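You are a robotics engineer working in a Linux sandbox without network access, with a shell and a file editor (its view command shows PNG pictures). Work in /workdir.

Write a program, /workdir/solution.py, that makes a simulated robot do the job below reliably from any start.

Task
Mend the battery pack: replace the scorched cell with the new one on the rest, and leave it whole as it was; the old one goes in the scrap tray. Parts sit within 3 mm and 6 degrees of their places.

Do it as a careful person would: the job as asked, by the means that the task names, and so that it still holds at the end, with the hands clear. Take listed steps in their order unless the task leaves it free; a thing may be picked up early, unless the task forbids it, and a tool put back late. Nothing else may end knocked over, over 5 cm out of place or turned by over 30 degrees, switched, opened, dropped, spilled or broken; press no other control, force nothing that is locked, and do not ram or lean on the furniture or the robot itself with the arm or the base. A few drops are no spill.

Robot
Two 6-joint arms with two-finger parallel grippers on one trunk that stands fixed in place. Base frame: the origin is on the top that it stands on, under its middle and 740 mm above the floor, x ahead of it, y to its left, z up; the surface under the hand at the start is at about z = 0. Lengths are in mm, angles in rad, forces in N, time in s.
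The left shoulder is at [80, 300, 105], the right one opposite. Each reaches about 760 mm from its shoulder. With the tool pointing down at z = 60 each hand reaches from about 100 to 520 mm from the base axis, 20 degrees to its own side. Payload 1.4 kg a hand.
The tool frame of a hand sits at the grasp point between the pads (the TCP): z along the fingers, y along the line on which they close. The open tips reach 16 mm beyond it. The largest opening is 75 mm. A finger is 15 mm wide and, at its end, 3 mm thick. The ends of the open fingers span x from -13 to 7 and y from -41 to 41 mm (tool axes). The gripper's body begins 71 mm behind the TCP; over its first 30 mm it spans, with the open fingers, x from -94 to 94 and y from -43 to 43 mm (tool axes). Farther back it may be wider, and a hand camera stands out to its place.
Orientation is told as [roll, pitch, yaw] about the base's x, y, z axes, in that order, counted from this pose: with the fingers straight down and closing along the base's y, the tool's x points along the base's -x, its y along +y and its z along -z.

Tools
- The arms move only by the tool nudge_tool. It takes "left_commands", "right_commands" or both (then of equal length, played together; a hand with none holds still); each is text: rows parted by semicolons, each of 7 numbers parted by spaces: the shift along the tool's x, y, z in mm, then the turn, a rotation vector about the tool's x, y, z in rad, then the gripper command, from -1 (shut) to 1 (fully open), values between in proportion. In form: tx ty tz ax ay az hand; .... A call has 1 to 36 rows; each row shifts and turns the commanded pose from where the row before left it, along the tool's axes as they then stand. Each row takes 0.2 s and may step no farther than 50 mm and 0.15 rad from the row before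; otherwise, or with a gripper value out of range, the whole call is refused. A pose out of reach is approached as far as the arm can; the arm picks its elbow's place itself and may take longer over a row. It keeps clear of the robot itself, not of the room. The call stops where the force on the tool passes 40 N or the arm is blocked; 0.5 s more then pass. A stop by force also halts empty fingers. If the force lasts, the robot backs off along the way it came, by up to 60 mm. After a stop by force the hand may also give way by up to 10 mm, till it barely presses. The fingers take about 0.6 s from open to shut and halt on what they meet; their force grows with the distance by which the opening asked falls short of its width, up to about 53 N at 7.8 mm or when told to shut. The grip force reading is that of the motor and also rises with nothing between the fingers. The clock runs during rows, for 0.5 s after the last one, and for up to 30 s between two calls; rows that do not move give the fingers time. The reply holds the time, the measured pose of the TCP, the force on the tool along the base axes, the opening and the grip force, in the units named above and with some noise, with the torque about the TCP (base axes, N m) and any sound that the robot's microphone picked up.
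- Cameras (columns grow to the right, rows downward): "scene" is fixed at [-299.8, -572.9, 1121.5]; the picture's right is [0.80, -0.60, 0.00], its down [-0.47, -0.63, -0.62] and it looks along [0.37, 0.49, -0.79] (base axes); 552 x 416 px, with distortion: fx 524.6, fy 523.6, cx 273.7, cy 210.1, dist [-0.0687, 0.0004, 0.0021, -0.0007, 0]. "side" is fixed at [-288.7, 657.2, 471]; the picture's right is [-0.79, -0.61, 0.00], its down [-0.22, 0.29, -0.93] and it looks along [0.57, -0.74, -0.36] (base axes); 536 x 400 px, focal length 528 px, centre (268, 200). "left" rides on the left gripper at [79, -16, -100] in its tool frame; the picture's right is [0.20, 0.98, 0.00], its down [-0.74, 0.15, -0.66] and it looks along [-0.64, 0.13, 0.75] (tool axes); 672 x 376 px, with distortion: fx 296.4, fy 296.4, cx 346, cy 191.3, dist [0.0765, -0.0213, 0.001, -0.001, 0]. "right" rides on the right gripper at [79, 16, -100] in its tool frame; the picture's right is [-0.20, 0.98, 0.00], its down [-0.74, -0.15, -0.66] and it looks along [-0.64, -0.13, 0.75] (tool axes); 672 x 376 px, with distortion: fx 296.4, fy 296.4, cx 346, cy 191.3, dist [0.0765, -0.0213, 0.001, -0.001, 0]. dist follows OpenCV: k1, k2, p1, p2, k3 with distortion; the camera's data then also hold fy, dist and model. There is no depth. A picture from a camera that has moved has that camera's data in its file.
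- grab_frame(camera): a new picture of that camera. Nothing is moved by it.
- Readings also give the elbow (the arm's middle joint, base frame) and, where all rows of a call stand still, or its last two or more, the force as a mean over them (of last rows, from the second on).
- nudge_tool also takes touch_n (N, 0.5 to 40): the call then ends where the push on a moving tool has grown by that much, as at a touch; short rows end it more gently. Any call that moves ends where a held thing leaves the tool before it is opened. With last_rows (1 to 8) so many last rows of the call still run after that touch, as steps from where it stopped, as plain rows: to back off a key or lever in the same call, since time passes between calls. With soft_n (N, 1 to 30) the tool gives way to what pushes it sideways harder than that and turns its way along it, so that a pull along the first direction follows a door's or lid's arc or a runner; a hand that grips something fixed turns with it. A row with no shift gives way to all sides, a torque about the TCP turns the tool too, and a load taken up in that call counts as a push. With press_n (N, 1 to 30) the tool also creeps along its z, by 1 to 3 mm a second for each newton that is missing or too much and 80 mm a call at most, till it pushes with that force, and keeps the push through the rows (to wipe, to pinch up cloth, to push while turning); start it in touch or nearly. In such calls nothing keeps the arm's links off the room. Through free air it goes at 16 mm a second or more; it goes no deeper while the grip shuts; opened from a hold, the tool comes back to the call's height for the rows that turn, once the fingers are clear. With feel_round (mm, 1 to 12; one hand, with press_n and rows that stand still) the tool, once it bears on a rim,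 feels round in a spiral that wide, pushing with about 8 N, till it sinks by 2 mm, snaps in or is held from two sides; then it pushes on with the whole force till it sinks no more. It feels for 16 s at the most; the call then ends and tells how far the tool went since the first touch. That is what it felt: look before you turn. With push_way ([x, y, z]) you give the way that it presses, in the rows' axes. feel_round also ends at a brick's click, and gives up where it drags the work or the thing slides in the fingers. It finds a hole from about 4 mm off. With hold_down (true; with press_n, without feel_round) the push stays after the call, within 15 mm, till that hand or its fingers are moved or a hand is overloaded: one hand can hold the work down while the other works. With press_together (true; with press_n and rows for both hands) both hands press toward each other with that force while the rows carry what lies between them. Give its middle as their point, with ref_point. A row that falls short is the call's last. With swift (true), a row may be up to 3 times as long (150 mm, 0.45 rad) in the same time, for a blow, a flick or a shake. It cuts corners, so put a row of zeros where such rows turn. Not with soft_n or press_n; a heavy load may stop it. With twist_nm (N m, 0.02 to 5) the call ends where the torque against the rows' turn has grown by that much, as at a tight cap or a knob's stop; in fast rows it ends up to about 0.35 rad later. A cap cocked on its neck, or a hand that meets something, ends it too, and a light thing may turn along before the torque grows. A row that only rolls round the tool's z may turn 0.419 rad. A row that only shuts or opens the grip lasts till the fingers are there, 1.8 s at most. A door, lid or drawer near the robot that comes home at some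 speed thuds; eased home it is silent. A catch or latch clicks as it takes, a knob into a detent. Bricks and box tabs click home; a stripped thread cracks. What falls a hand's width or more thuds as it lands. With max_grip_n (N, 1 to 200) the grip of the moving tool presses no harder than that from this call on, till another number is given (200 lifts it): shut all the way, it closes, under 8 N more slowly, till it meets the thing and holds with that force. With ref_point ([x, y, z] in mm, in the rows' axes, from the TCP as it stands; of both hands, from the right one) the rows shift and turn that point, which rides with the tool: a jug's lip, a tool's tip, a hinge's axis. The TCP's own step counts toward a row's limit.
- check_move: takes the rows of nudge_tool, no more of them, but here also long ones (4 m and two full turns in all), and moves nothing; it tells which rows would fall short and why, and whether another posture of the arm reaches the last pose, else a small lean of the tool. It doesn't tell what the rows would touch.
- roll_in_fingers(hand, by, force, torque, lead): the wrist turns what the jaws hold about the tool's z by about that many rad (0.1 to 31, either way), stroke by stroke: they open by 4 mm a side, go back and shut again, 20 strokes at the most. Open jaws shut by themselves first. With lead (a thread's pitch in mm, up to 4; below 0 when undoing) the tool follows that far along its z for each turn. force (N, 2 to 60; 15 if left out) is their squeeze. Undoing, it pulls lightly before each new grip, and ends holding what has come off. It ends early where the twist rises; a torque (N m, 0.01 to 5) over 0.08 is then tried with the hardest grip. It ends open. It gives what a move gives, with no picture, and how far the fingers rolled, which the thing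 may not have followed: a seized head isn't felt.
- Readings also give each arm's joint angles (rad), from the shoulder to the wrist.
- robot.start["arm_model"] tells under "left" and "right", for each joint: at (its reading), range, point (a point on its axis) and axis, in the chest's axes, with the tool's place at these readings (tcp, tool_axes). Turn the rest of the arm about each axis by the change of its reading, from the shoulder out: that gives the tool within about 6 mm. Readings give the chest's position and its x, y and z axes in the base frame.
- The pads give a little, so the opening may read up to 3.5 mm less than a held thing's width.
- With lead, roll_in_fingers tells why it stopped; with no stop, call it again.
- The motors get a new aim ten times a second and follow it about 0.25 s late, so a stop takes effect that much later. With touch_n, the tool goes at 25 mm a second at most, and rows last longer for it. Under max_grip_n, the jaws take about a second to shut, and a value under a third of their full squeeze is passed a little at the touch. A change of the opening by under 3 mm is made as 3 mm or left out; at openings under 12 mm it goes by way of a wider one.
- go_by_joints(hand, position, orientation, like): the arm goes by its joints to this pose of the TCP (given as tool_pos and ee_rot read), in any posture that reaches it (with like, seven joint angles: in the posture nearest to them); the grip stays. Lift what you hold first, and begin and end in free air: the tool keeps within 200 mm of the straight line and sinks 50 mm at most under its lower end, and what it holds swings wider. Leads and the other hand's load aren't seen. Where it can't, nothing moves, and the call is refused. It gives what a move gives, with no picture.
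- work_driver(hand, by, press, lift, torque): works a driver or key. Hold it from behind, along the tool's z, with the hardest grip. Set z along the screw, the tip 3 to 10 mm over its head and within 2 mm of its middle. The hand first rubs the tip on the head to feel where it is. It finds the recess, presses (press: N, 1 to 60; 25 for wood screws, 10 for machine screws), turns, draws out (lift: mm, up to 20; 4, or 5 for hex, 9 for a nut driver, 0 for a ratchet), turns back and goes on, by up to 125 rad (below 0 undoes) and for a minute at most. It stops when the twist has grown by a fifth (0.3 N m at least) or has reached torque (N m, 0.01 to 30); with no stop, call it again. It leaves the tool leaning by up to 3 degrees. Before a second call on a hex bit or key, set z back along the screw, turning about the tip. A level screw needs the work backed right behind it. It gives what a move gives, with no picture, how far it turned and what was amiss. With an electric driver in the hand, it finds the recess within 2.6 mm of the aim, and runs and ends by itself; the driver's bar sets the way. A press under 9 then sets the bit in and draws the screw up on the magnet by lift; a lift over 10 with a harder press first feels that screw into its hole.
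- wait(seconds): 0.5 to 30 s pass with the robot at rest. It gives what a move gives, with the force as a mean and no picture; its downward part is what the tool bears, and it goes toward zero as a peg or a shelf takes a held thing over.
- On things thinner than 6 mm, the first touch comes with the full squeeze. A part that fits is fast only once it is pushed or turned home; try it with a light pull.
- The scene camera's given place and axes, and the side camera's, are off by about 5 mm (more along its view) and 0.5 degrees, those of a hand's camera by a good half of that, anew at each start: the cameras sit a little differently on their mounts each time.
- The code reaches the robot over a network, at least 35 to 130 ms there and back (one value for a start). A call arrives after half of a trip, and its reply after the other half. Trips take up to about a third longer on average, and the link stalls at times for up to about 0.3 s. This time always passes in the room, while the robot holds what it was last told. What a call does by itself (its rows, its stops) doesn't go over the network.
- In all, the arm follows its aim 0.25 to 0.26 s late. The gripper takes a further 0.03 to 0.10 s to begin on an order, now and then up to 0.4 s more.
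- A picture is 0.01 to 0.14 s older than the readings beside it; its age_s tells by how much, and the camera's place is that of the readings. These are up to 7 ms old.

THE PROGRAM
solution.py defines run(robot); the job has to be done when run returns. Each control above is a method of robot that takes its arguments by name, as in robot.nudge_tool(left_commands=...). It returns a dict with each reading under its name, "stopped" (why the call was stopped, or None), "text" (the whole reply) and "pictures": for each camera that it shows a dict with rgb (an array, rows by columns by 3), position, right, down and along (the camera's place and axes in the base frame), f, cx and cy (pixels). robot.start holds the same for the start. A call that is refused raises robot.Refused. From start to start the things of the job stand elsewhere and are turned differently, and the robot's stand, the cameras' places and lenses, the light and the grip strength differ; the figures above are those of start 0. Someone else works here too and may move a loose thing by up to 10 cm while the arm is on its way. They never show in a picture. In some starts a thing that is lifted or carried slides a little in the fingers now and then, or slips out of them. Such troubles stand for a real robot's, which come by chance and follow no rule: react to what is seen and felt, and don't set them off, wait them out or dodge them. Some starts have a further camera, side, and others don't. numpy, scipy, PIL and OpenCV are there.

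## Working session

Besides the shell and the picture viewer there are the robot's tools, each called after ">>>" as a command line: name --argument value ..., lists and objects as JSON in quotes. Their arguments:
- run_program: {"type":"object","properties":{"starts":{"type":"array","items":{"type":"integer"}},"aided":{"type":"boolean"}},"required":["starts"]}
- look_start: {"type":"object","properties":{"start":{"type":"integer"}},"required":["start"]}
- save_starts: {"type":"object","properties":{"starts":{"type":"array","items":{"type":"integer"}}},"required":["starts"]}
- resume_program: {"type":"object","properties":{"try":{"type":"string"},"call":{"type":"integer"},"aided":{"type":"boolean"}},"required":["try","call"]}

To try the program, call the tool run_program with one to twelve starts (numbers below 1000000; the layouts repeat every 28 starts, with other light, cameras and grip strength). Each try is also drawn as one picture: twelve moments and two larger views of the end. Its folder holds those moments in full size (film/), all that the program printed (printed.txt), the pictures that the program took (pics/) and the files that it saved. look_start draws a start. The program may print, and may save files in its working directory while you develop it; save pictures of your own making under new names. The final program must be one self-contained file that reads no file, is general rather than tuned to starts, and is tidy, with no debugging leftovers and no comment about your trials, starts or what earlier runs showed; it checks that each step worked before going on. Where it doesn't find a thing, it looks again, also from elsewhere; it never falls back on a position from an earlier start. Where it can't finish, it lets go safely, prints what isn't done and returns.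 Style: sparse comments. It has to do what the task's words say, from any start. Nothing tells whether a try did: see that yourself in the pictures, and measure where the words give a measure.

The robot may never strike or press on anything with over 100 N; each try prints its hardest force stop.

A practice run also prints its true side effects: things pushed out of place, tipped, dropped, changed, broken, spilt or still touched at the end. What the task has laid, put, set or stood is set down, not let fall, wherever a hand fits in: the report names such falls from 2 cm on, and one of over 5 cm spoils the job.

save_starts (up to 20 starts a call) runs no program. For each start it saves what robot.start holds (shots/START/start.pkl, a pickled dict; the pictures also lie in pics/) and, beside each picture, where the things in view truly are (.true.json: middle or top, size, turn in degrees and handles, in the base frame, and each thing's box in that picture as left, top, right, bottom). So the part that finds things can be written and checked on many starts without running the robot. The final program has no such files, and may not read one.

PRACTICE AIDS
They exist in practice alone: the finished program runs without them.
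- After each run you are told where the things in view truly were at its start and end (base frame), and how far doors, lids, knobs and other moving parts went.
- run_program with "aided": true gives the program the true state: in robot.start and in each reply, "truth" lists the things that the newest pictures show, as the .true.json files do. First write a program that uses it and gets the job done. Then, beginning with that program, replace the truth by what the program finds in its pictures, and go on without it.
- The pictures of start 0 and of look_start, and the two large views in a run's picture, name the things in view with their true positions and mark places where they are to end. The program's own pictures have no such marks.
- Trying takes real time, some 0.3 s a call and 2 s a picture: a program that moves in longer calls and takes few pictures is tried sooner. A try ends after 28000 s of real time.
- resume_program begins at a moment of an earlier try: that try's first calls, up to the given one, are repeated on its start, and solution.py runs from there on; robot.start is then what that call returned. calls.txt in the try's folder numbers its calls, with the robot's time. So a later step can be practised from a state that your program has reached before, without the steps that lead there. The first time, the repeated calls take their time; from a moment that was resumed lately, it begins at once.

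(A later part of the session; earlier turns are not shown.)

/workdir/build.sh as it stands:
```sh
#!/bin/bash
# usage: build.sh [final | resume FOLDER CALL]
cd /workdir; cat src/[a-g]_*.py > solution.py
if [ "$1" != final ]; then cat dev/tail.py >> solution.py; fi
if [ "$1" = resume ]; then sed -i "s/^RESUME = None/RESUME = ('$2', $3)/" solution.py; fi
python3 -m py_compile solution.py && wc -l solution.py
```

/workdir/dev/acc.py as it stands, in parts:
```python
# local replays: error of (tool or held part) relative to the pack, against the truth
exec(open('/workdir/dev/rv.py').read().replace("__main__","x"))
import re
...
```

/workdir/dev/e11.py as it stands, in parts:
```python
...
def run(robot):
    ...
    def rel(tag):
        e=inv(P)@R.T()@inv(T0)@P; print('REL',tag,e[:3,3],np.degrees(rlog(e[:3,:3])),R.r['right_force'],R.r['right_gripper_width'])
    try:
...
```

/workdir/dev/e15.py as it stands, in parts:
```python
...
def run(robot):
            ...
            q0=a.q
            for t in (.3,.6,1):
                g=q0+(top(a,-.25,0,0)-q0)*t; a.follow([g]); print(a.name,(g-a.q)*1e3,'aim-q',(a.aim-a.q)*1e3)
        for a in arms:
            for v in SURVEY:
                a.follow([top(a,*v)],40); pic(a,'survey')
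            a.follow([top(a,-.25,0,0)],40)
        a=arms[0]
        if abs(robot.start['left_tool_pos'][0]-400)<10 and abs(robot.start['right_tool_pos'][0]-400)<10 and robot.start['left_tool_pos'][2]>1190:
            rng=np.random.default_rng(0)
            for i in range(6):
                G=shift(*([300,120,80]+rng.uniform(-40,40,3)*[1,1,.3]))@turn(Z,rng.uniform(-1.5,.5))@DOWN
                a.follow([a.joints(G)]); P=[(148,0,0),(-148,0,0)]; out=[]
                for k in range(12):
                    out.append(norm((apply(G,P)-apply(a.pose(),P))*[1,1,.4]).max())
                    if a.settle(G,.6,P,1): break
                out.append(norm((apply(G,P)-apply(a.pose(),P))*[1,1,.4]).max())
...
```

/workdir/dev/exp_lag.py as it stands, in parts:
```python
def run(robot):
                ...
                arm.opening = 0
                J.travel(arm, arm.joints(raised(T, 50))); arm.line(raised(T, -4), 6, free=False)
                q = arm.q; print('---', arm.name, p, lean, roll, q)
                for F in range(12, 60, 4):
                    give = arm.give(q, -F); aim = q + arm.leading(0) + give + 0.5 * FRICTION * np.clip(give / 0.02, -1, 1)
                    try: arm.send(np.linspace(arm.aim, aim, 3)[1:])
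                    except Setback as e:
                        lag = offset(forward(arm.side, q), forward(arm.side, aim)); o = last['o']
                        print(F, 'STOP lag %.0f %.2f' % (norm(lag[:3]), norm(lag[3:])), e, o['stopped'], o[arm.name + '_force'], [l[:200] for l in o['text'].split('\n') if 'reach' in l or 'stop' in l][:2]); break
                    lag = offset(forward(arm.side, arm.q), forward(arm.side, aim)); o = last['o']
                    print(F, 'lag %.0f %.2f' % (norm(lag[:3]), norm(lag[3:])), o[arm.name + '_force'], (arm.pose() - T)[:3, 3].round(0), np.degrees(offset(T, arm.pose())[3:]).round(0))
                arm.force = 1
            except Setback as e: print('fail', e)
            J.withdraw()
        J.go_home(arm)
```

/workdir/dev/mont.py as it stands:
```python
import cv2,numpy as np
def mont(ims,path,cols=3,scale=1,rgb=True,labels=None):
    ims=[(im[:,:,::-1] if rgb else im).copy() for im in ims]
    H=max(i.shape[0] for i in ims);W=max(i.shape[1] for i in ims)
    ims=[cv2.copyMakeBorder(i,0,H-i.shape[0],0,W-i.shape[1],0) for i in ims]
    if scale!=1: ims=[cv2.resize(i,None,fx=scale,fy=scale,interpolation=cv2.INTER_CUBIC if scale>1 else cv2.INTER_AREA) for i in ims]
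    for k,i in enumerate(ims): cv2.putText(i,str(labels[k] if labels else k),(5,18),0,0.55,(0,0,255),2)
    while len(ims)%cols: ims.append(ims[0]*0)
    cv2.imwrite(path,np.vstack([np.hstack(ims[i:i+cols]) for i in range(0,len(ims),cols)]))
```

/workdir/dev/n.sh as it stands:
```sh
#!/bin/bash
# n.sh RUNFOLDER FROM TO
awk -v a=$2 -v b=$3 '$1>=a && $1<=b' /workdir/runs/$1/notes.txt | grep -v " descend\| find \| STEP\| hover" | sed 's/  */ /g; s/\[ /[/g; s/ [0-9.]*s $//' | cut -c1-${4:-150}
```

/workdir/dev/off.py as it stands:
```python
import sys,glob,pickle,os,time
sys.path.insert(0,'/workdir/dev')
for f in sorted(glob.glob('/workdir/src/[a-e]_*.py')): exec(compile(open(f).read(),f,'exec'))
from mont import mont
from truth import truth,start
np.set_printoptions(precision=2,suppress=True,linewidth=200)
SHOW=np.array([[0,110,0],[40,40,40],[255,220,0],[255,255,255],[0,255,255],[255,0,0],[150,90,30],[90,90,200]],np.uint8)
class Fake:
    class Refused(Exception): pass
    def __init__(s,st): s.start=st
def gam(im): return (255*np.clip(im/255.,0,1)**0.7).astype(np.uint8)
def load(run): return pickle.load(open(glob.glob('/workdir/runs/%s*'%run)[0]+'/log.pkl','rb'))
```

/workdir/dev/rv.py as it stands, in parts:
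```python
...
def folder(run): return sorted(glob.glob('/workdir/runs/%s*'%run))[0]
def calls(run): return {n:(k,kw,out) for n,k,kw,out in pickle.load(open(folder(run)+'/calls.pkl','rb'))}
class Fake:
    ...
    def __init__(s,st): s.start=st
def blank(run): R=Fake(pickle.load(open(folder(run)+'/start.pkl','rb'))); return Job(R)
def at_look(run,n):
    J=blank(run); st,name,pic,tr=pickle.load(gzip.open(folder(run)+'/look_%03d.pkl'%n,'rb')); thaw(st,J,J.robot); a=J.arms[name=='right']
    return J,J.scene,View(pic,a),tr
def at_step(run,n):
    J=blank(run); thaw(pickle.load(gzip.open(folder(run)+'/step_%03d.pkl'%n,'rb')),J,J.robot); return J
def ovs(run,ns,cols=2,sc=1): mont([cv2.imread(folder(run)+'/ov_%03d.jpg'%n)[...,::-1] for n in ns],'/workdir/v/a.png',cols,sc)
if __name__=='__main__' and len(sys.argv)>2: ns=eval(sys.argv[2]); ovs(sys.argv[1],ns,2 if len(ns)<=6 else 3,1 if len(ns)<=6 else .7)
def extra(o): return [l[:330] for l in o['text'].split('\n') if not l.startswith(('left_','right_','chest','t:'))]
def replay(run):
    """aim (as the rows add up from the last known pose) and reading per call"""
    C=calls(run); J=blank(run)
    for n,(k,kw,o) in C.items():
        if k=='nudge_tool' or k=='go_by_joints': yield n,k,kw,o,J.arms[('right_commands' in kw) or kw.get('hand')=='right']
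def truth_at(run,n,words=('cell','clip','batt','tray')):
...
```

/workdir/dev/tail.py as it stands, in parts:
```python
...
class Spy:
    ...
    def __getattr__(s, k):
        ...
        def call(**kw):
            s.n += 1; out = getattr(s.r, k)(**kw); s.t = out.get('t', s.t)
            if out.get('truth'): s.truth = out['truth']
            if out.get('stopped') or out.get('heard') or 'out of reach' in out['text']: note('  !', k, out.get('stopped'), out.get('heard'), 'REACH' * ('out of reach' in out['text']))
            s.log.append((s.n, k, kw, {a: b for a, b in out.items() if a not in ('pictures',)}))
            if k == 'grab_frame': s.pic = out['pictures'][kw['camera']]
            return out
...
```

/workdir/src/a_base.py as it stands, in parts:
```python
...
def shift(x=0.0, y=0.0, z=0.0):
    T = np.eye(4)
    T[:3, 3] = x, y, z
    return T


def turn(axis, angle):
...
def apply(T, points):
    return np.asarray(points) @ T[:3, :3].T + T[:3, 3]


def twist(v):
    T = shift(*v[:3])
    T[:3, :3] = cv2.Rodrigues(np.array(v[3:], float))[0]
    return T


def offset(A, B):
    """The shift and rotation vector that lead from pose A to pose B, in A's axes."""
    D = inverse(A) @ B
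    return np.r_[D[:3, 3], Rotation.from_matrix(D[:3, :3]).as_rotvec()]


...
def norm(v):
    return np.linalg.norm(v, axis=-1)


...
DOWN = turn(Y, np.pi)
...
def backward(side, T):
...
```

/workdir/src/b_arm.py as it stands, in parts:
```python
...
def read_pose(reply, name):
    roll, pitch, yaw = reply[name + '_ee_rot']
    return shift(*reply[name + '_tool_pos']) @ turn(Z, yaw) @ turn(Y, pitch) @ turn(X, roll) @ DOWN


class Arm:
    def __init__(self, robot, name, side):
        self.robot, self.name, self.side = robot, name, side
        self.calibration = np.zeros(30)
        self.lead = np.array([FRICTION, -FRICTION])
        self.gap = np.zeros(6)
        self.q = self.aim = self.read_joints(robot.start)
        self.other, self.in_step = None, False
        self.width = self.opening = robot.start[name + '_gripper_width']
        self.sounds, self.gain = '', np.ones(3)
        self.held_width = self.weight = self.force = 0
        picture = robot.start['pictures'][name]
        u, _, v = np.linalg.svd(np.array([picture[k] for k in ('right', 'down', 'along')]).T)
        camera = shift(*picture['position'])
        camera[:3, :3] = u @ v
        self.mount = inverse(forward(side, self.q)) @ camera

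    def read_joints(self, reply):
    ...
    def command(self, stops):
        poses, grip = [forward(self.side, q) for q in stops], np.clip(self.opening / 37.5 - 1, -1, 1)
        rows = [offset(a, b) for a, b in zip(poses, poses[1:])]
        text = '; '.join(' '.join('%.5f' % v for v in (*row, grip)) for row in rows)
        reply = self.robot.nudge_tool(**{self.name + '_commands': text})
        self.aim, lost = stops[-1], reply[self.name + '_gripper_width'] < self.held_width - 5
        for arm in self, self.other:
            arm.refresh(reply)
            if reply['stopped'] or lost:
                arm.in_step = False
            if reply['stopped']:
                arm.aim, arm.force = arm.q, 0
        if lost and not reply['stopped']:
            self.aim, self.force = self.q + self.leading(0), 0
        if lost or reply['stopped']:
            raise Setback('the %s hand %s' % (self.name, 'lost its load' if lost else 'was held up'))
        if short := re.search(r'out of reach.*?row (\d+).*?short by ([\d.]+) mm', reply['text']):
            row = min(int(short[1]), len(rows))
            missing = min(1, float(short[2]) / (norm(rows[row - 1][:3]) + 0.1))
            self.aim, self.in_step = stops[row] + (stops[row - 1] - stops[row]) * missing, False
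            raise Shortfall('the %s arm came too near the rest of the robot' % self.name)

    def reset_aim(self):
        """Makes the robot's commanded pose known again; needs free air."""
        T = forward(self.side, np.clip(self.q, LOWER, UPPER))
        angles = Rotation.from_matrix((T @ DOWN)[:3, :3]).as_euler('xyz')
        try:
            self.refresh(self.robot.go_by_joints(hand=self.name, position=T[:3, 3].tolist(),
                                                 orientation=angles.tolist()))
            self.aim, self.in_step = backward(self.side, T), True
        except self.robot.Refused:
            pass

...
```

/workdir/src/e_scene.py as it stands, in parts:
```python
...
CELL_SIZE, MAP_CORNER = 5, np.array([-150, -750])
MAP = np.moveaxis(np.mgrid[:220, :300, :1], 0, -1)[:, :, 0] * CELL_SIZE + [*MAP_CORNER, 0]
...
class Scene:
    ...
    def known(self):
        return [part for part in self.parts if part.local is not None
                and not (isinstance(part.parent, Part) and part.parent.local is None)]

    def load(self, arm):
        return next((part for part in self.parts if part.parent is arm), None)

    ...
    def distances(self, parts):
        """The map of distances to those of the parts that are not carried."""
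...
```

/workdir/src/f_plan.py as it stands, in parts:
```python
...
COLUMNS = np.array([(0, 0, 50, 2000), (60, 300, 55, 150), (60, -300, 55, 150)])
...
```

```bash
cd /workdir && ./build.sh && cat > /tmp/q.py <<'E'
exec(open('/workdir/dev/rv.py').read().replace("__main__","x"))
ok=[]
for f in sorted(glob.glob('/workdir/runs/*/calls.pkl')):
    run=f.split('/')[-2]
    try: L=pickle.load(open(f,'rb')); st=pickle.load(open(f.replace('calls.pkl','start.pkl'),'rb'))
    except Exception as e: continue
    cmd={a:read_pose(st,a) for a in('left','right')}; meas=dict(cmd); sure={'left':1,'right':1}
    for n,k,kw,o in L:
        if k=='go_by_joints':
            a=kw['hand']; r,p,y=kw['orientation']; cmd[a]=shift(*kw['position'])@turn(Z,y)@turn(Y,p)@turn(X,r)@DOWN; sure[a]=1
        if k=='nudge_tool':
            for a in cmd:
                if a+'_commands' not in kw: continue
                rows=[[float(v) for v in r.split()] for r in kw[a+'_commands'].split(';')]; Ts=[cmd[a]]
                for r in rows: Ts.append(Ts[-1]@twist(r[:6]))
                if o.get('stopped') and 'blocked' in o['stopped']:
                    i=int(re.search(r'row (\d+)',o['stopped'])[1]); m=read_pose(o,a)
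                    ls=[offset(m,Ts[min(j,len(rows))]) for j in(i-1,i)]; s=1 if a=='left' else -1
                    qa,qb=backward(s,m),backward(s,Ts[min(i,len(rows))])
                    print(run,n,a,'sure',sure[a],'BLOCK row',i,len(rows),['%.0f %.2f'%(norm(l[:3]),norm(l[3:])) for l in ls], None if qa is None or qb is None else qb-qa, o['stopped'][20:90])
                cmd[a]=Ts[-1]
                if 'out of reach' in o['text']: sure[a]=0
                if not o.get('stopped') and sure[a]:
                    l=offset(read_pose(o,a),cmd[a]); ok.append((round(norm(l[:3])),round(norm(l[3:]),2),run,n))
            if o.get('stopped'):
                for a in cmd: cmd[a]=read_pose(o,a); sure[a]=1
print(sorted(ok)[-12:]); print(sorted(ok,key=lambda x:x[1])[-8:])
E
python3 /tmp/q.py
```

```text
1865 solution.py
027_start1 36 left sure 1 BLOCK row 11 11 ['209 0.74', '209 0.74'] [ 0.01  0.15  0.14  0.44 -0.19 -0.08] eft hand): the arm was blocked (hand on something outside); the comman
027_start1 49 left sure 1 BLOCK row 11 11 ['187 0.67', '187 0.67'] [-0.    0.14  0.12  0.42  0.24  0.12] eft hand): the arm was blocked; the commanded pose is now the measured
030_start3 97 left sure 1 BLOCK row 6 6 ['130 0.35', '130 0.35'] [0.   0.21 0.09 0.05 0.05 0.01] ft hand): the arm was blocked (hand on something outside); the command
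030_start3 110 left sure 1 BLOCK row 4 4 ['126 0.35', '126 0.35'] [-0.01  0.19  0.11  0.05  0.03  0.01] ft hand): the arm was blocked (hand on something outside); the command
030_start3 121 left sure 1 BLOCK row 1 4 ['129 0.35', '129 0.35'] [-0.01  0.19  0.11  0.04  0.04  0.01] ft hand): the arm was blocked (hand on something outside); the command
030_start8 111 right sure 0 BLOCK row 1 8 ['114 0.44', '108 0.43'] [-0.01  0.08  0.09  0.26 -0.1  -0.02] ght hand): the arm was blocked (hand on something outside); the comman
[(114, np.float64(0.42), '030_start2', 93), (114, np.float64(0.45), '030_start2', 152), (115, np.float64(0.32), '030_start3', 109), (115, np.float64(0.39), '030_start9', 112), (115, np.float64(0.4), '030_start9', 85), (117, np.float64(0.32), '030_start3', 120), (118, np.float64(0.33), '030_start3', 133), (118, np.float64(0.42), '029_start1', 83), (120, np.float64(0.44), '030_start4', 83), (121, np.float64(0.39), '030_start6', 46), (122, np.float64(0.46), '029_start1', 140), (128, np.float64(0.45), '030_start4', 45)]
[(118, np.float64(0.42), '029_start1', 83), (114, np.float64(0.42), '030_start2', 93), (107, np.float64(0.43), '030_start3', 61), (97, np.float64(0.43), '030_start8', 122), (120, np.float64(0.44), '030_start4', 83), (114, np.float64(0.45), '030_start2', 152), (128, np.float64(0.45), '030_start4', 45), (122, np.float64(0.46), '029_start1', 140)]
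```

```bash
cd /workdir && cat > /tmp/q.py <<'E'
exec(open('/workdir/dev/rv.py').read().replace("__main__","x"))
ok=[];bad=[]
def feats(m,T,s):
    qa,qb=backward(s,m),backward(s,T)
    if qa is None or qb is None: return None
    return np.r_[[norm(apply(m,[0,0,-d])-apply(T,[0,0,-d])) for d in(0,40,80,120,166)],abs(qb-qa)*100]
for f in sorted(glob.glob('/workdir/runs/*/calls.pkl')):
    run=f.split('/')[-2]
    try: L=pickle.load(open(f,'rb')); st=pickle.load(open(f.replace('calls.pkl','start.pkl'),'rb'))
    except Exception as e: continue
    cmd={a:read_pose(st,a) for a in('left','right')}; sure={'left':1,'right':1}
    for n,k,kw,o in L:
        if k=='go_by_joints':
            a=kw['hand']; r,p,y=kw['orientation']; cmd[a]=shift(*kw['position'])@turn(Z,y)@turn(Y,p)@turn(X,r)@DOWN; sure[a]=1
        if k=='nudge_tool':
            for a in cmd:
                if a+'_commands' not in kw: continue
                rows=[[float(v) for v in r.split()] for r in kw[a+'_commands'].split(';')]; Ts=[cmd[a]]; s=1 if a=='left' else -1
                for r in rows: Ts.append(Ts[-1]@twist(r[:6]))
                if o.get('stopped') and 'blocked' in o['stopped']:
                    i=int(re.search(r'row (\d+)',o['stopped'])[1]); print('BAD',run,n,feats(prev[a],Ts[min(i,len(rows))],s).round(0),feats(read_pose(o,a),Ts[min(i,len(rows))],s).round(0))
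                cmd[a]=Ts[-1]
                if 'out of reach' in o['text']: sure[a]=0
                if not o.get('stopped') and sure[a]:
                    F=feats(read_pose(o,a),cmd[a],s)
                    if F is not None: ok.append(F)
            if o.get('stopped'):
                for a in cmd: cmd[a]=read_pose(o,a); sure[a]=1
        if 'left_tool_pos' in o: prev={a:read_pose(o,a) for a in cmd}
ok=np.array(ok); print(np.sort(ok,0)[-4:].round(0))
E
python3 /tmp/q.py
```

```text
BAD 027_start1 36 [212. 184. 156. 129. 100.   0.  14.  14.  45.  20.   9.] [209. 181. 154. 128.  99.   1.  15.  14.  44.  19.   8.]
BAD 027_start1 49 [190. 165. 140. 116.  89.   0.  14.  12.  43.  25.  12.] [187. 162. 138. 114.  87.   0.  14.  12.  42.  24.  12.]
BAD 030_start3 97 [130. 123. 117. 113. 110.   0.  20.  11.   4.   5.   2.] [130. 123. 117. 112. 109.   0.  21.   9.   5.   5.   1.]
BAD 030_start3 110 [115. 108. 102.  98.  95.   0.  17.  11.   4.   3.   1.] [126. 119. 112. 107. 104.   1.  19.  11.   5.   3.   1.]
BAD 030_start3 121 [117. 111. 105. 101.  98.   0.  18.  11.   3.   3.   1.] [129. 122. 116. 111. 108.   1.  19.  11.   4.   4.   1.]
BAD 030_start8 111 [98. 84. 70. 56. 40.  2.  6.  8. 24. 11.  2.] [108.  92.  77.  61.  44.   1.   8.   9.  26.  10.   2.]
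[[120. 109.  98.  89.  83.   5.  16.  11.  19.  30.   8.]
 [121. 111. 102.  98.  95.   5.  17.  11.  19.  31.   8.]
 [122. 112. 105. 101.  98.   5.  18.  11.  20.  37.   8.]
 [128. 112. 106. 101.  98.   5.  18.  12.  21.  39.   8.]]
```

```bash
cd /workdir && cat > /tmp/q.py <<'E'
exec(open('/workdir/dev/rv.py').read().replace("__main__","x"))
C=calls('032_start5'); J=blank('032_start5'); a=J.arms[1]
for n in list(range(41,53))+list(range(78,82)):
    k,kw,o=C[n]
    if k!='nudge_tool': continue
    rows=np.array([[float(v) for v in r.split()] for r in kw['right_commands'].split(';')])
    print(n,len(rows),o['right_tool_pos'],o['right_force'],a.read_joints(o).round(3), [l[:80] for l in extra(o) if 'reach' in l])
for n in (44,81):
    J,S,v,tr=at_look('032_start5',n); a=J.arms[1]; np.set_printoptions(precision=3); print(a.lead, a.aim-a.q, a.in_step)
E
python3 /tmp/q.py; dev/n.sh 032_start9 60 72 150; dev/n.sh 032_start9 112 123 150
```

```text
41 22 [336.5, 161.3, 104.6] [-2.0, -4.2, -0.6] [ 0.99  0.95 -1.04  1.24  0.26 -0.52] []
43 8 [338.8, 184.9, 57.9] [-3.4, -6.9, -1.3] [ 1.01  1.06 -1.06  1.14  0.26 -0.5 ] []
45 2 [338.1, 180.5, 50.0] [4.9, 7.5, 0.8] [ 1.01  1.07 -1.05  1.16  0.25 -0.5 ] []
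46 2 [336.6, 178.8, 50.1] [4.3, 5.2, 0.5] [ 1.01  1.06 -1.03  1.15  0.26 -0.5 ] []
47 2 [339.7, 184.1, 52.0] [5.6, 8.0, 0.5] [ 1.01  1.06 -1.03  1.13  0.26 -0.5 ] []
48 2 [337.9, 180.7, 54.2] [-1.3, -0.7, -2.4] [ 1.01  1.05 -1.02  1.14  0.26 -0.5 ] []
49 2 [341.9, 185.2, 67.5] [3.1, 4.5, 1.2] [ 1.    1.05 -1.06  1.14  0.26 -0.5 ] []
50 7 [338.1, 188.7, 29.6] [-4.8, -9.4, -1.4] [ 1.01  1.07 -0.96  1.05  0.26 -0.48] []
51 2 [337.4, 189.0, 32.9] [6.1, 8.1, 0.7] [ 1.01  1.06 -0.95  1.04  0.26 -0.49] []
52 2 [337.7, 193.2, 36.7] [0.1, -1.4, -1.7] [ 1.01  1.05 -0.95  1.03  0.27 -0.49] []
78 4 [338.6, 162.8, 103.2] [-0.9, -0.4, -1.7] [ 0.99  1.02 -1.16  1.3   0.27 -0.52] []
80 7 [343.2, 179.6, 45.5] [-1.9, -4.5, -1.0] [ 1.    1.11 -1.11  1.18  0.26 -0.49] []
[[ 0.007  0.018  0.018  0.018  0.019  0.016]
 [-0.003 -0.016 -0.01  -0.023 -0.019 -0.011]] [ 0.007  0.011  0.01  -0.032 -0.014  0.014] True
[[ 0.008  0.017  0.018  0.016  0.018  0.016]
 [-0.006 -0.029 -0.029 -0.016 -0.018 -0.011]] [ 0.009 -0.011  0.013 -0.03  -0.017  0.014] True
 60 148.4 push l 19 [230. 213.2 25.4] F [-0. -0. -16.] other z 22.2 [-0. -1. 27.]
 61 149.7 push l 23 [230.5 212.9 25.9] F [-0. 1. -19.] other z 22.2 [-1. -2. 28.]
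 62 151.0 push l 27 [231.1 212.6 26.7] F [1. 2. -21.] other z 22.2 [-1. -1. 27.]
 63 152.2 push l 31 [231.8 212.1 28.7] F [1. 2. -22.] other z 22.9 [-1. -1. 28.]
 64 153.4 ! nudge_tool None pop 
 64 153.4 push l 35 [247.9 180.5 73.4] F [1. 0. -2.] other z 21.3 [-1. 0. 26.]
 65 155.7 withdraw
 66 156.7 ! nudge_tool None None REACH
 66 156.7 SETBACK the right arm came too near the rest of the robot
 69 165.7 grip r 47 47.2
 72 168.6 look r pack OK [-0.2 0.9 0.6] [-0. 0.1 -0.3] lid+clip 0.86 0.2s lid(-18,2,1|0)
 72 168.6 park clip
112 244.8 look r clip OK [-0.3 0.7 0.2] [0. 0.1 -0. ] scra 0.94; clip 0.80 0.2s cli(-16,2,0|1)
112 244.8 pick lid
113 249.3 close_on left lid T(-2,0,14|180,t0) 56
115 255.9 look l pack OK [-0.2 -0.8 -0.1] [-0.1 0.1 -0.1] lid 0.88; new 0.94 0.2s lid(-17,3,0|1)
117 258.5 look l pack OK [0.2 0.2 0.1] [0. -0. -0.] lid 0.92 0.2s lid(-17,3,0|1)
117 258.5 settle True [0.6 0.8 -1.2] [-0. 0. 0.1]
118 260.7 settle True [0.4 0.8 0.3] [-0.1 0. 0.1]
119 262.3 grip l 0 33.2
120 264.4 park lid
120 264.4 lay_down left . T(-150,30,10|-112,t0)
120 264.4 SETBACK the left arm has no clear way
120 264.4 recover
120 264.4 withdraw
120 264.4 park lid
120 264.4 lay_down left . T(-150,30,10|-112,t0)
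120 264.4 SETBACK the left arm has no clear way
120 264.4 recover
120 264.4 withdraw
120 264.4 park lid
120 264.4 lay_down left . T(-150,30,10|-112,t0)
120 264.4 SETBACK the left arm has no clear way
120 264.4 recover
120 264.4 withdraw
120 264.4 park lid
120 264.4 lay_down left . T(-150,30,10|-112,t0)
120 264.4 SETBACK the left arm has no clear way
120 264.4 recover
120 264.4 withdraw
120 264.4 park lid
120 264.4 lay_down left . T(-150,30,10|-112,t0)
121 289.0 ! nudge_tool None None REACH
121 289.0 SETBACK the left arm came too near the rest of the robot
121 289.0 recover
121 289.0 withdraw
122 289.9 park lid
122 289.9 lay_down left . T(-150,-90,10|169,t0)
123 293.8 ! nudge_tool None None REACH
123 293.8 SETBACK the left arm came too near the rest of the robot
123 293.8 recover
123 293.8 withdraw
```

View /workdir/runs/032_start9/film.png

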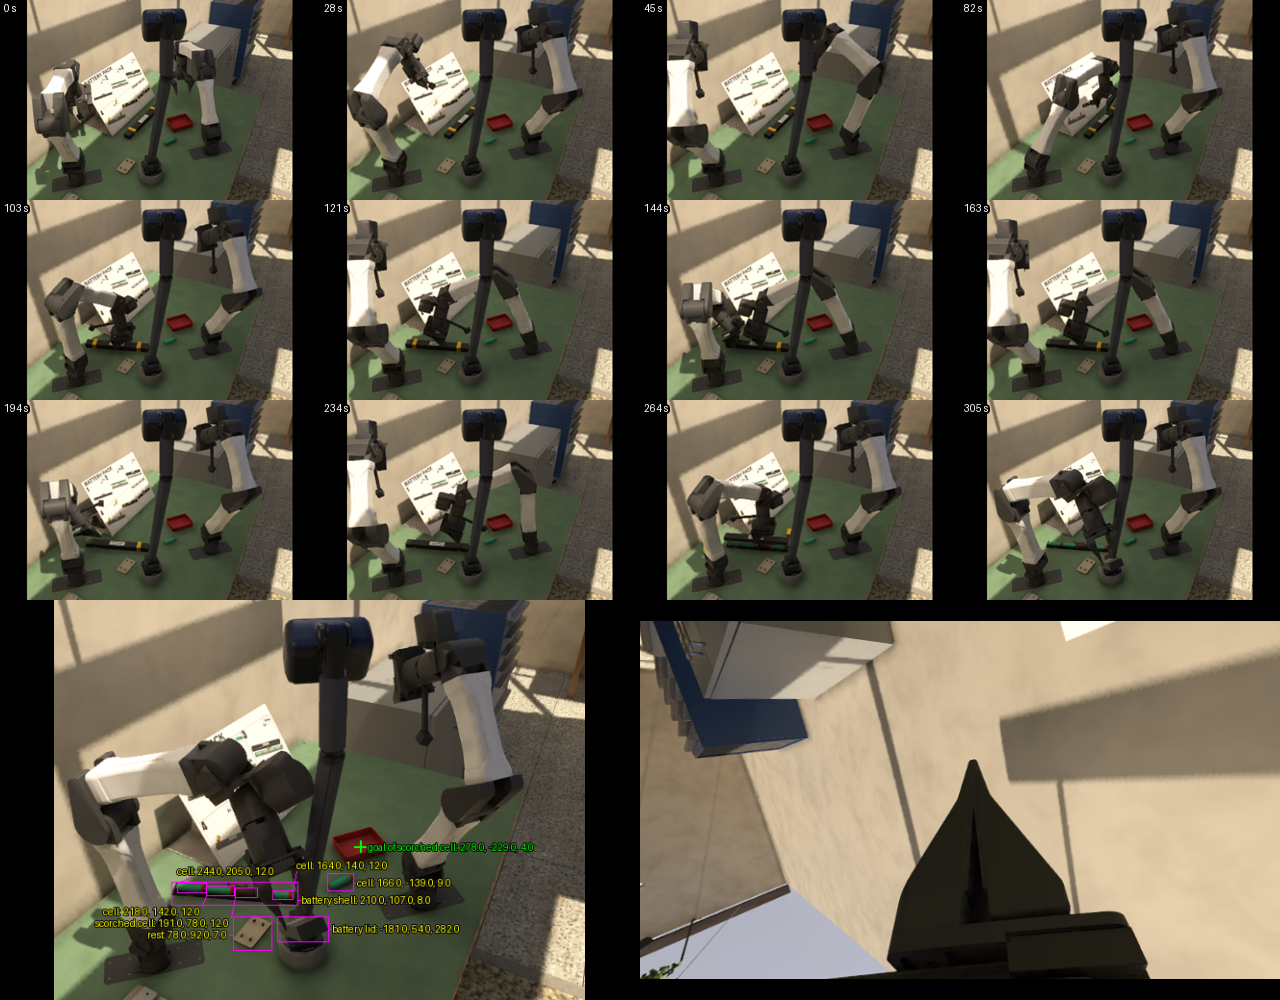

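```bash
cd /workdir && cat dev/p2.py; cat > /tmp/q.py <<'E'
exec(open('/workdir/dev/rv.py').read().replace("__main__","x"))
ims=[]
for run,n in (('032_start9',120),('032_start5',22),('032_start4',113),('032_start0',22)):
    J=at_step(run,n); S=J.scene
    im=np.zeros(MAP.shape,np.uint8); im[S.bare]=(0,140,0); im[S.from_tall<0]=(200,200,200)
    im[S.distances(S.known())==0]=(255,200,0)
    for c in COLUMNS: cv2.circle(im,(int((c[1]-MAP_CORNER[1])/5),int((c[0]-MAP_CORNER[0])/5)),10,(255,0,0),1)
    ims.append(cv2.resize(im[::-1,::-1],None,fx=2,fy=2,interpolation=0))
mont(ims,'/workdir/v/a.png',2,1)
E
python3 /tmp/q.py
```

```text
# kinematic dry run of the task logic
exec(open('/workdir/dev/p1.py').read().split("if __name__")[0].replace("exec(open('/workdir/dev/off.py').read().replace('[a-e]_','[a-f]_'))","exec(open('/workdir/dev/off.py').read().replace('[a-e]_','[a-g]_'))"))
import traceback
ROWS=[0]; LOG=[]
def follow(s,path,pace=30,free=True):
    P=[s.pose(q)[:3,3] for q in [s.q]+list(path)]; ROWS[0]+=norm(np.diff(P,axis=0)).sum()/pace+6; s.q=path[-1].copy(); s.force=0; s.width=s.held_width or s.opening
Arm.follow=follow
Arm.send=lambda s,*a,**k:None
Arm.settle=lambda s,*a,**k:True
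def dip(s,d,rows=3): s.q=s.q+np.eye(6)[1]*d/-jacobian(s.side,s.q)[2,1]
Arm.dip=dip
def push(s,f,q=None,rows=3):
    s.force=f
    if abs(f)>31 or f>15: LOG.append('%.0fN'%(np.sign(f)*35*s.pushing(s.q,np.sign(f)*35)[1]))
    if f>14: s.q=s.joints(raised(s.pose(),25))
    if f<-20: s.sounds='snap'
Arm.push=push
def grip(s,o): s.opening=o; s.width=o or s.expect; s.held_width=0 if o else s.width
Arm.grip=grip
Arm.reset_aim=lambda s:setattr(s,'in_step',True)
g0=Job.close_on
def grasp(s,arm,part,g,o): arm.expect=part.width(g)-1; LOG.append('%s:%s%s'%(part.name[:3],arm.name[0],ang(g).replace(',+0)',')').replace(',-0)',')'))); g0(s,arm,part,g,o)
Job.close_on=grasp
l0=Job.lay_down
def lay(s,arm,base,seat): T=s.scene.pose(base)@seat; LOG.append('>%.0f,%.0f|%.0f'%(*T[:2,3],np.degrees(heading(T)))); l0(s,arm,base,seat)
Job.lay_down=lay
def look(s,arm,wanted=()):
    for p in wanted: s.scene.root(p).seen=p.seen=1
    return 1
Job.look=look
def inspect(s):
    S=s.scene; s.view_of(S.pose(S.shell)[:3,3],[]); order=list(RNG.permutation(4)); f=np.pi*RNG.integers(2)
    for c,i in zip([S.old]+S.cells,order): c.seat=BAYS[i]@turn(Z,f); S.put(c,S.shell,c.seat,SEATED)
    S.new.seat=S.old.seat
Job.inspect=inspect
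Job.survey=lambda s,*a:None
p0=Space.path
def path(s,goal):
    t=time.time(); p=p0(s,goal); w=max(s.cost(q) for q in p)
    if time.time()-t>.5 or w>2.5: LOG.append('[path %.1fs %.1f]'%(time.time()-t,w))
    return p
Space.path=path
for s in eval(sys.argv[1]):
    RNG=np.random.default_rng(s+(int(sys.argv[2]) if len(sys.argv)>2 else 0)); S=fake(s); J=Job(Fake(start(s))); J.scene,J.arms=S,S.arms; LOG.clear(); ROWS[0]=0; t=time.time()
    for p in S.parts: p.seen=1
    try: J.work()
    except Exception: print(traceback.format_exc()[-700:])
    print(s,'%.0fs cpu, %.0fs moving'%(time.time()-t,ROWS[0]*.2),' '.join(LOG))
```

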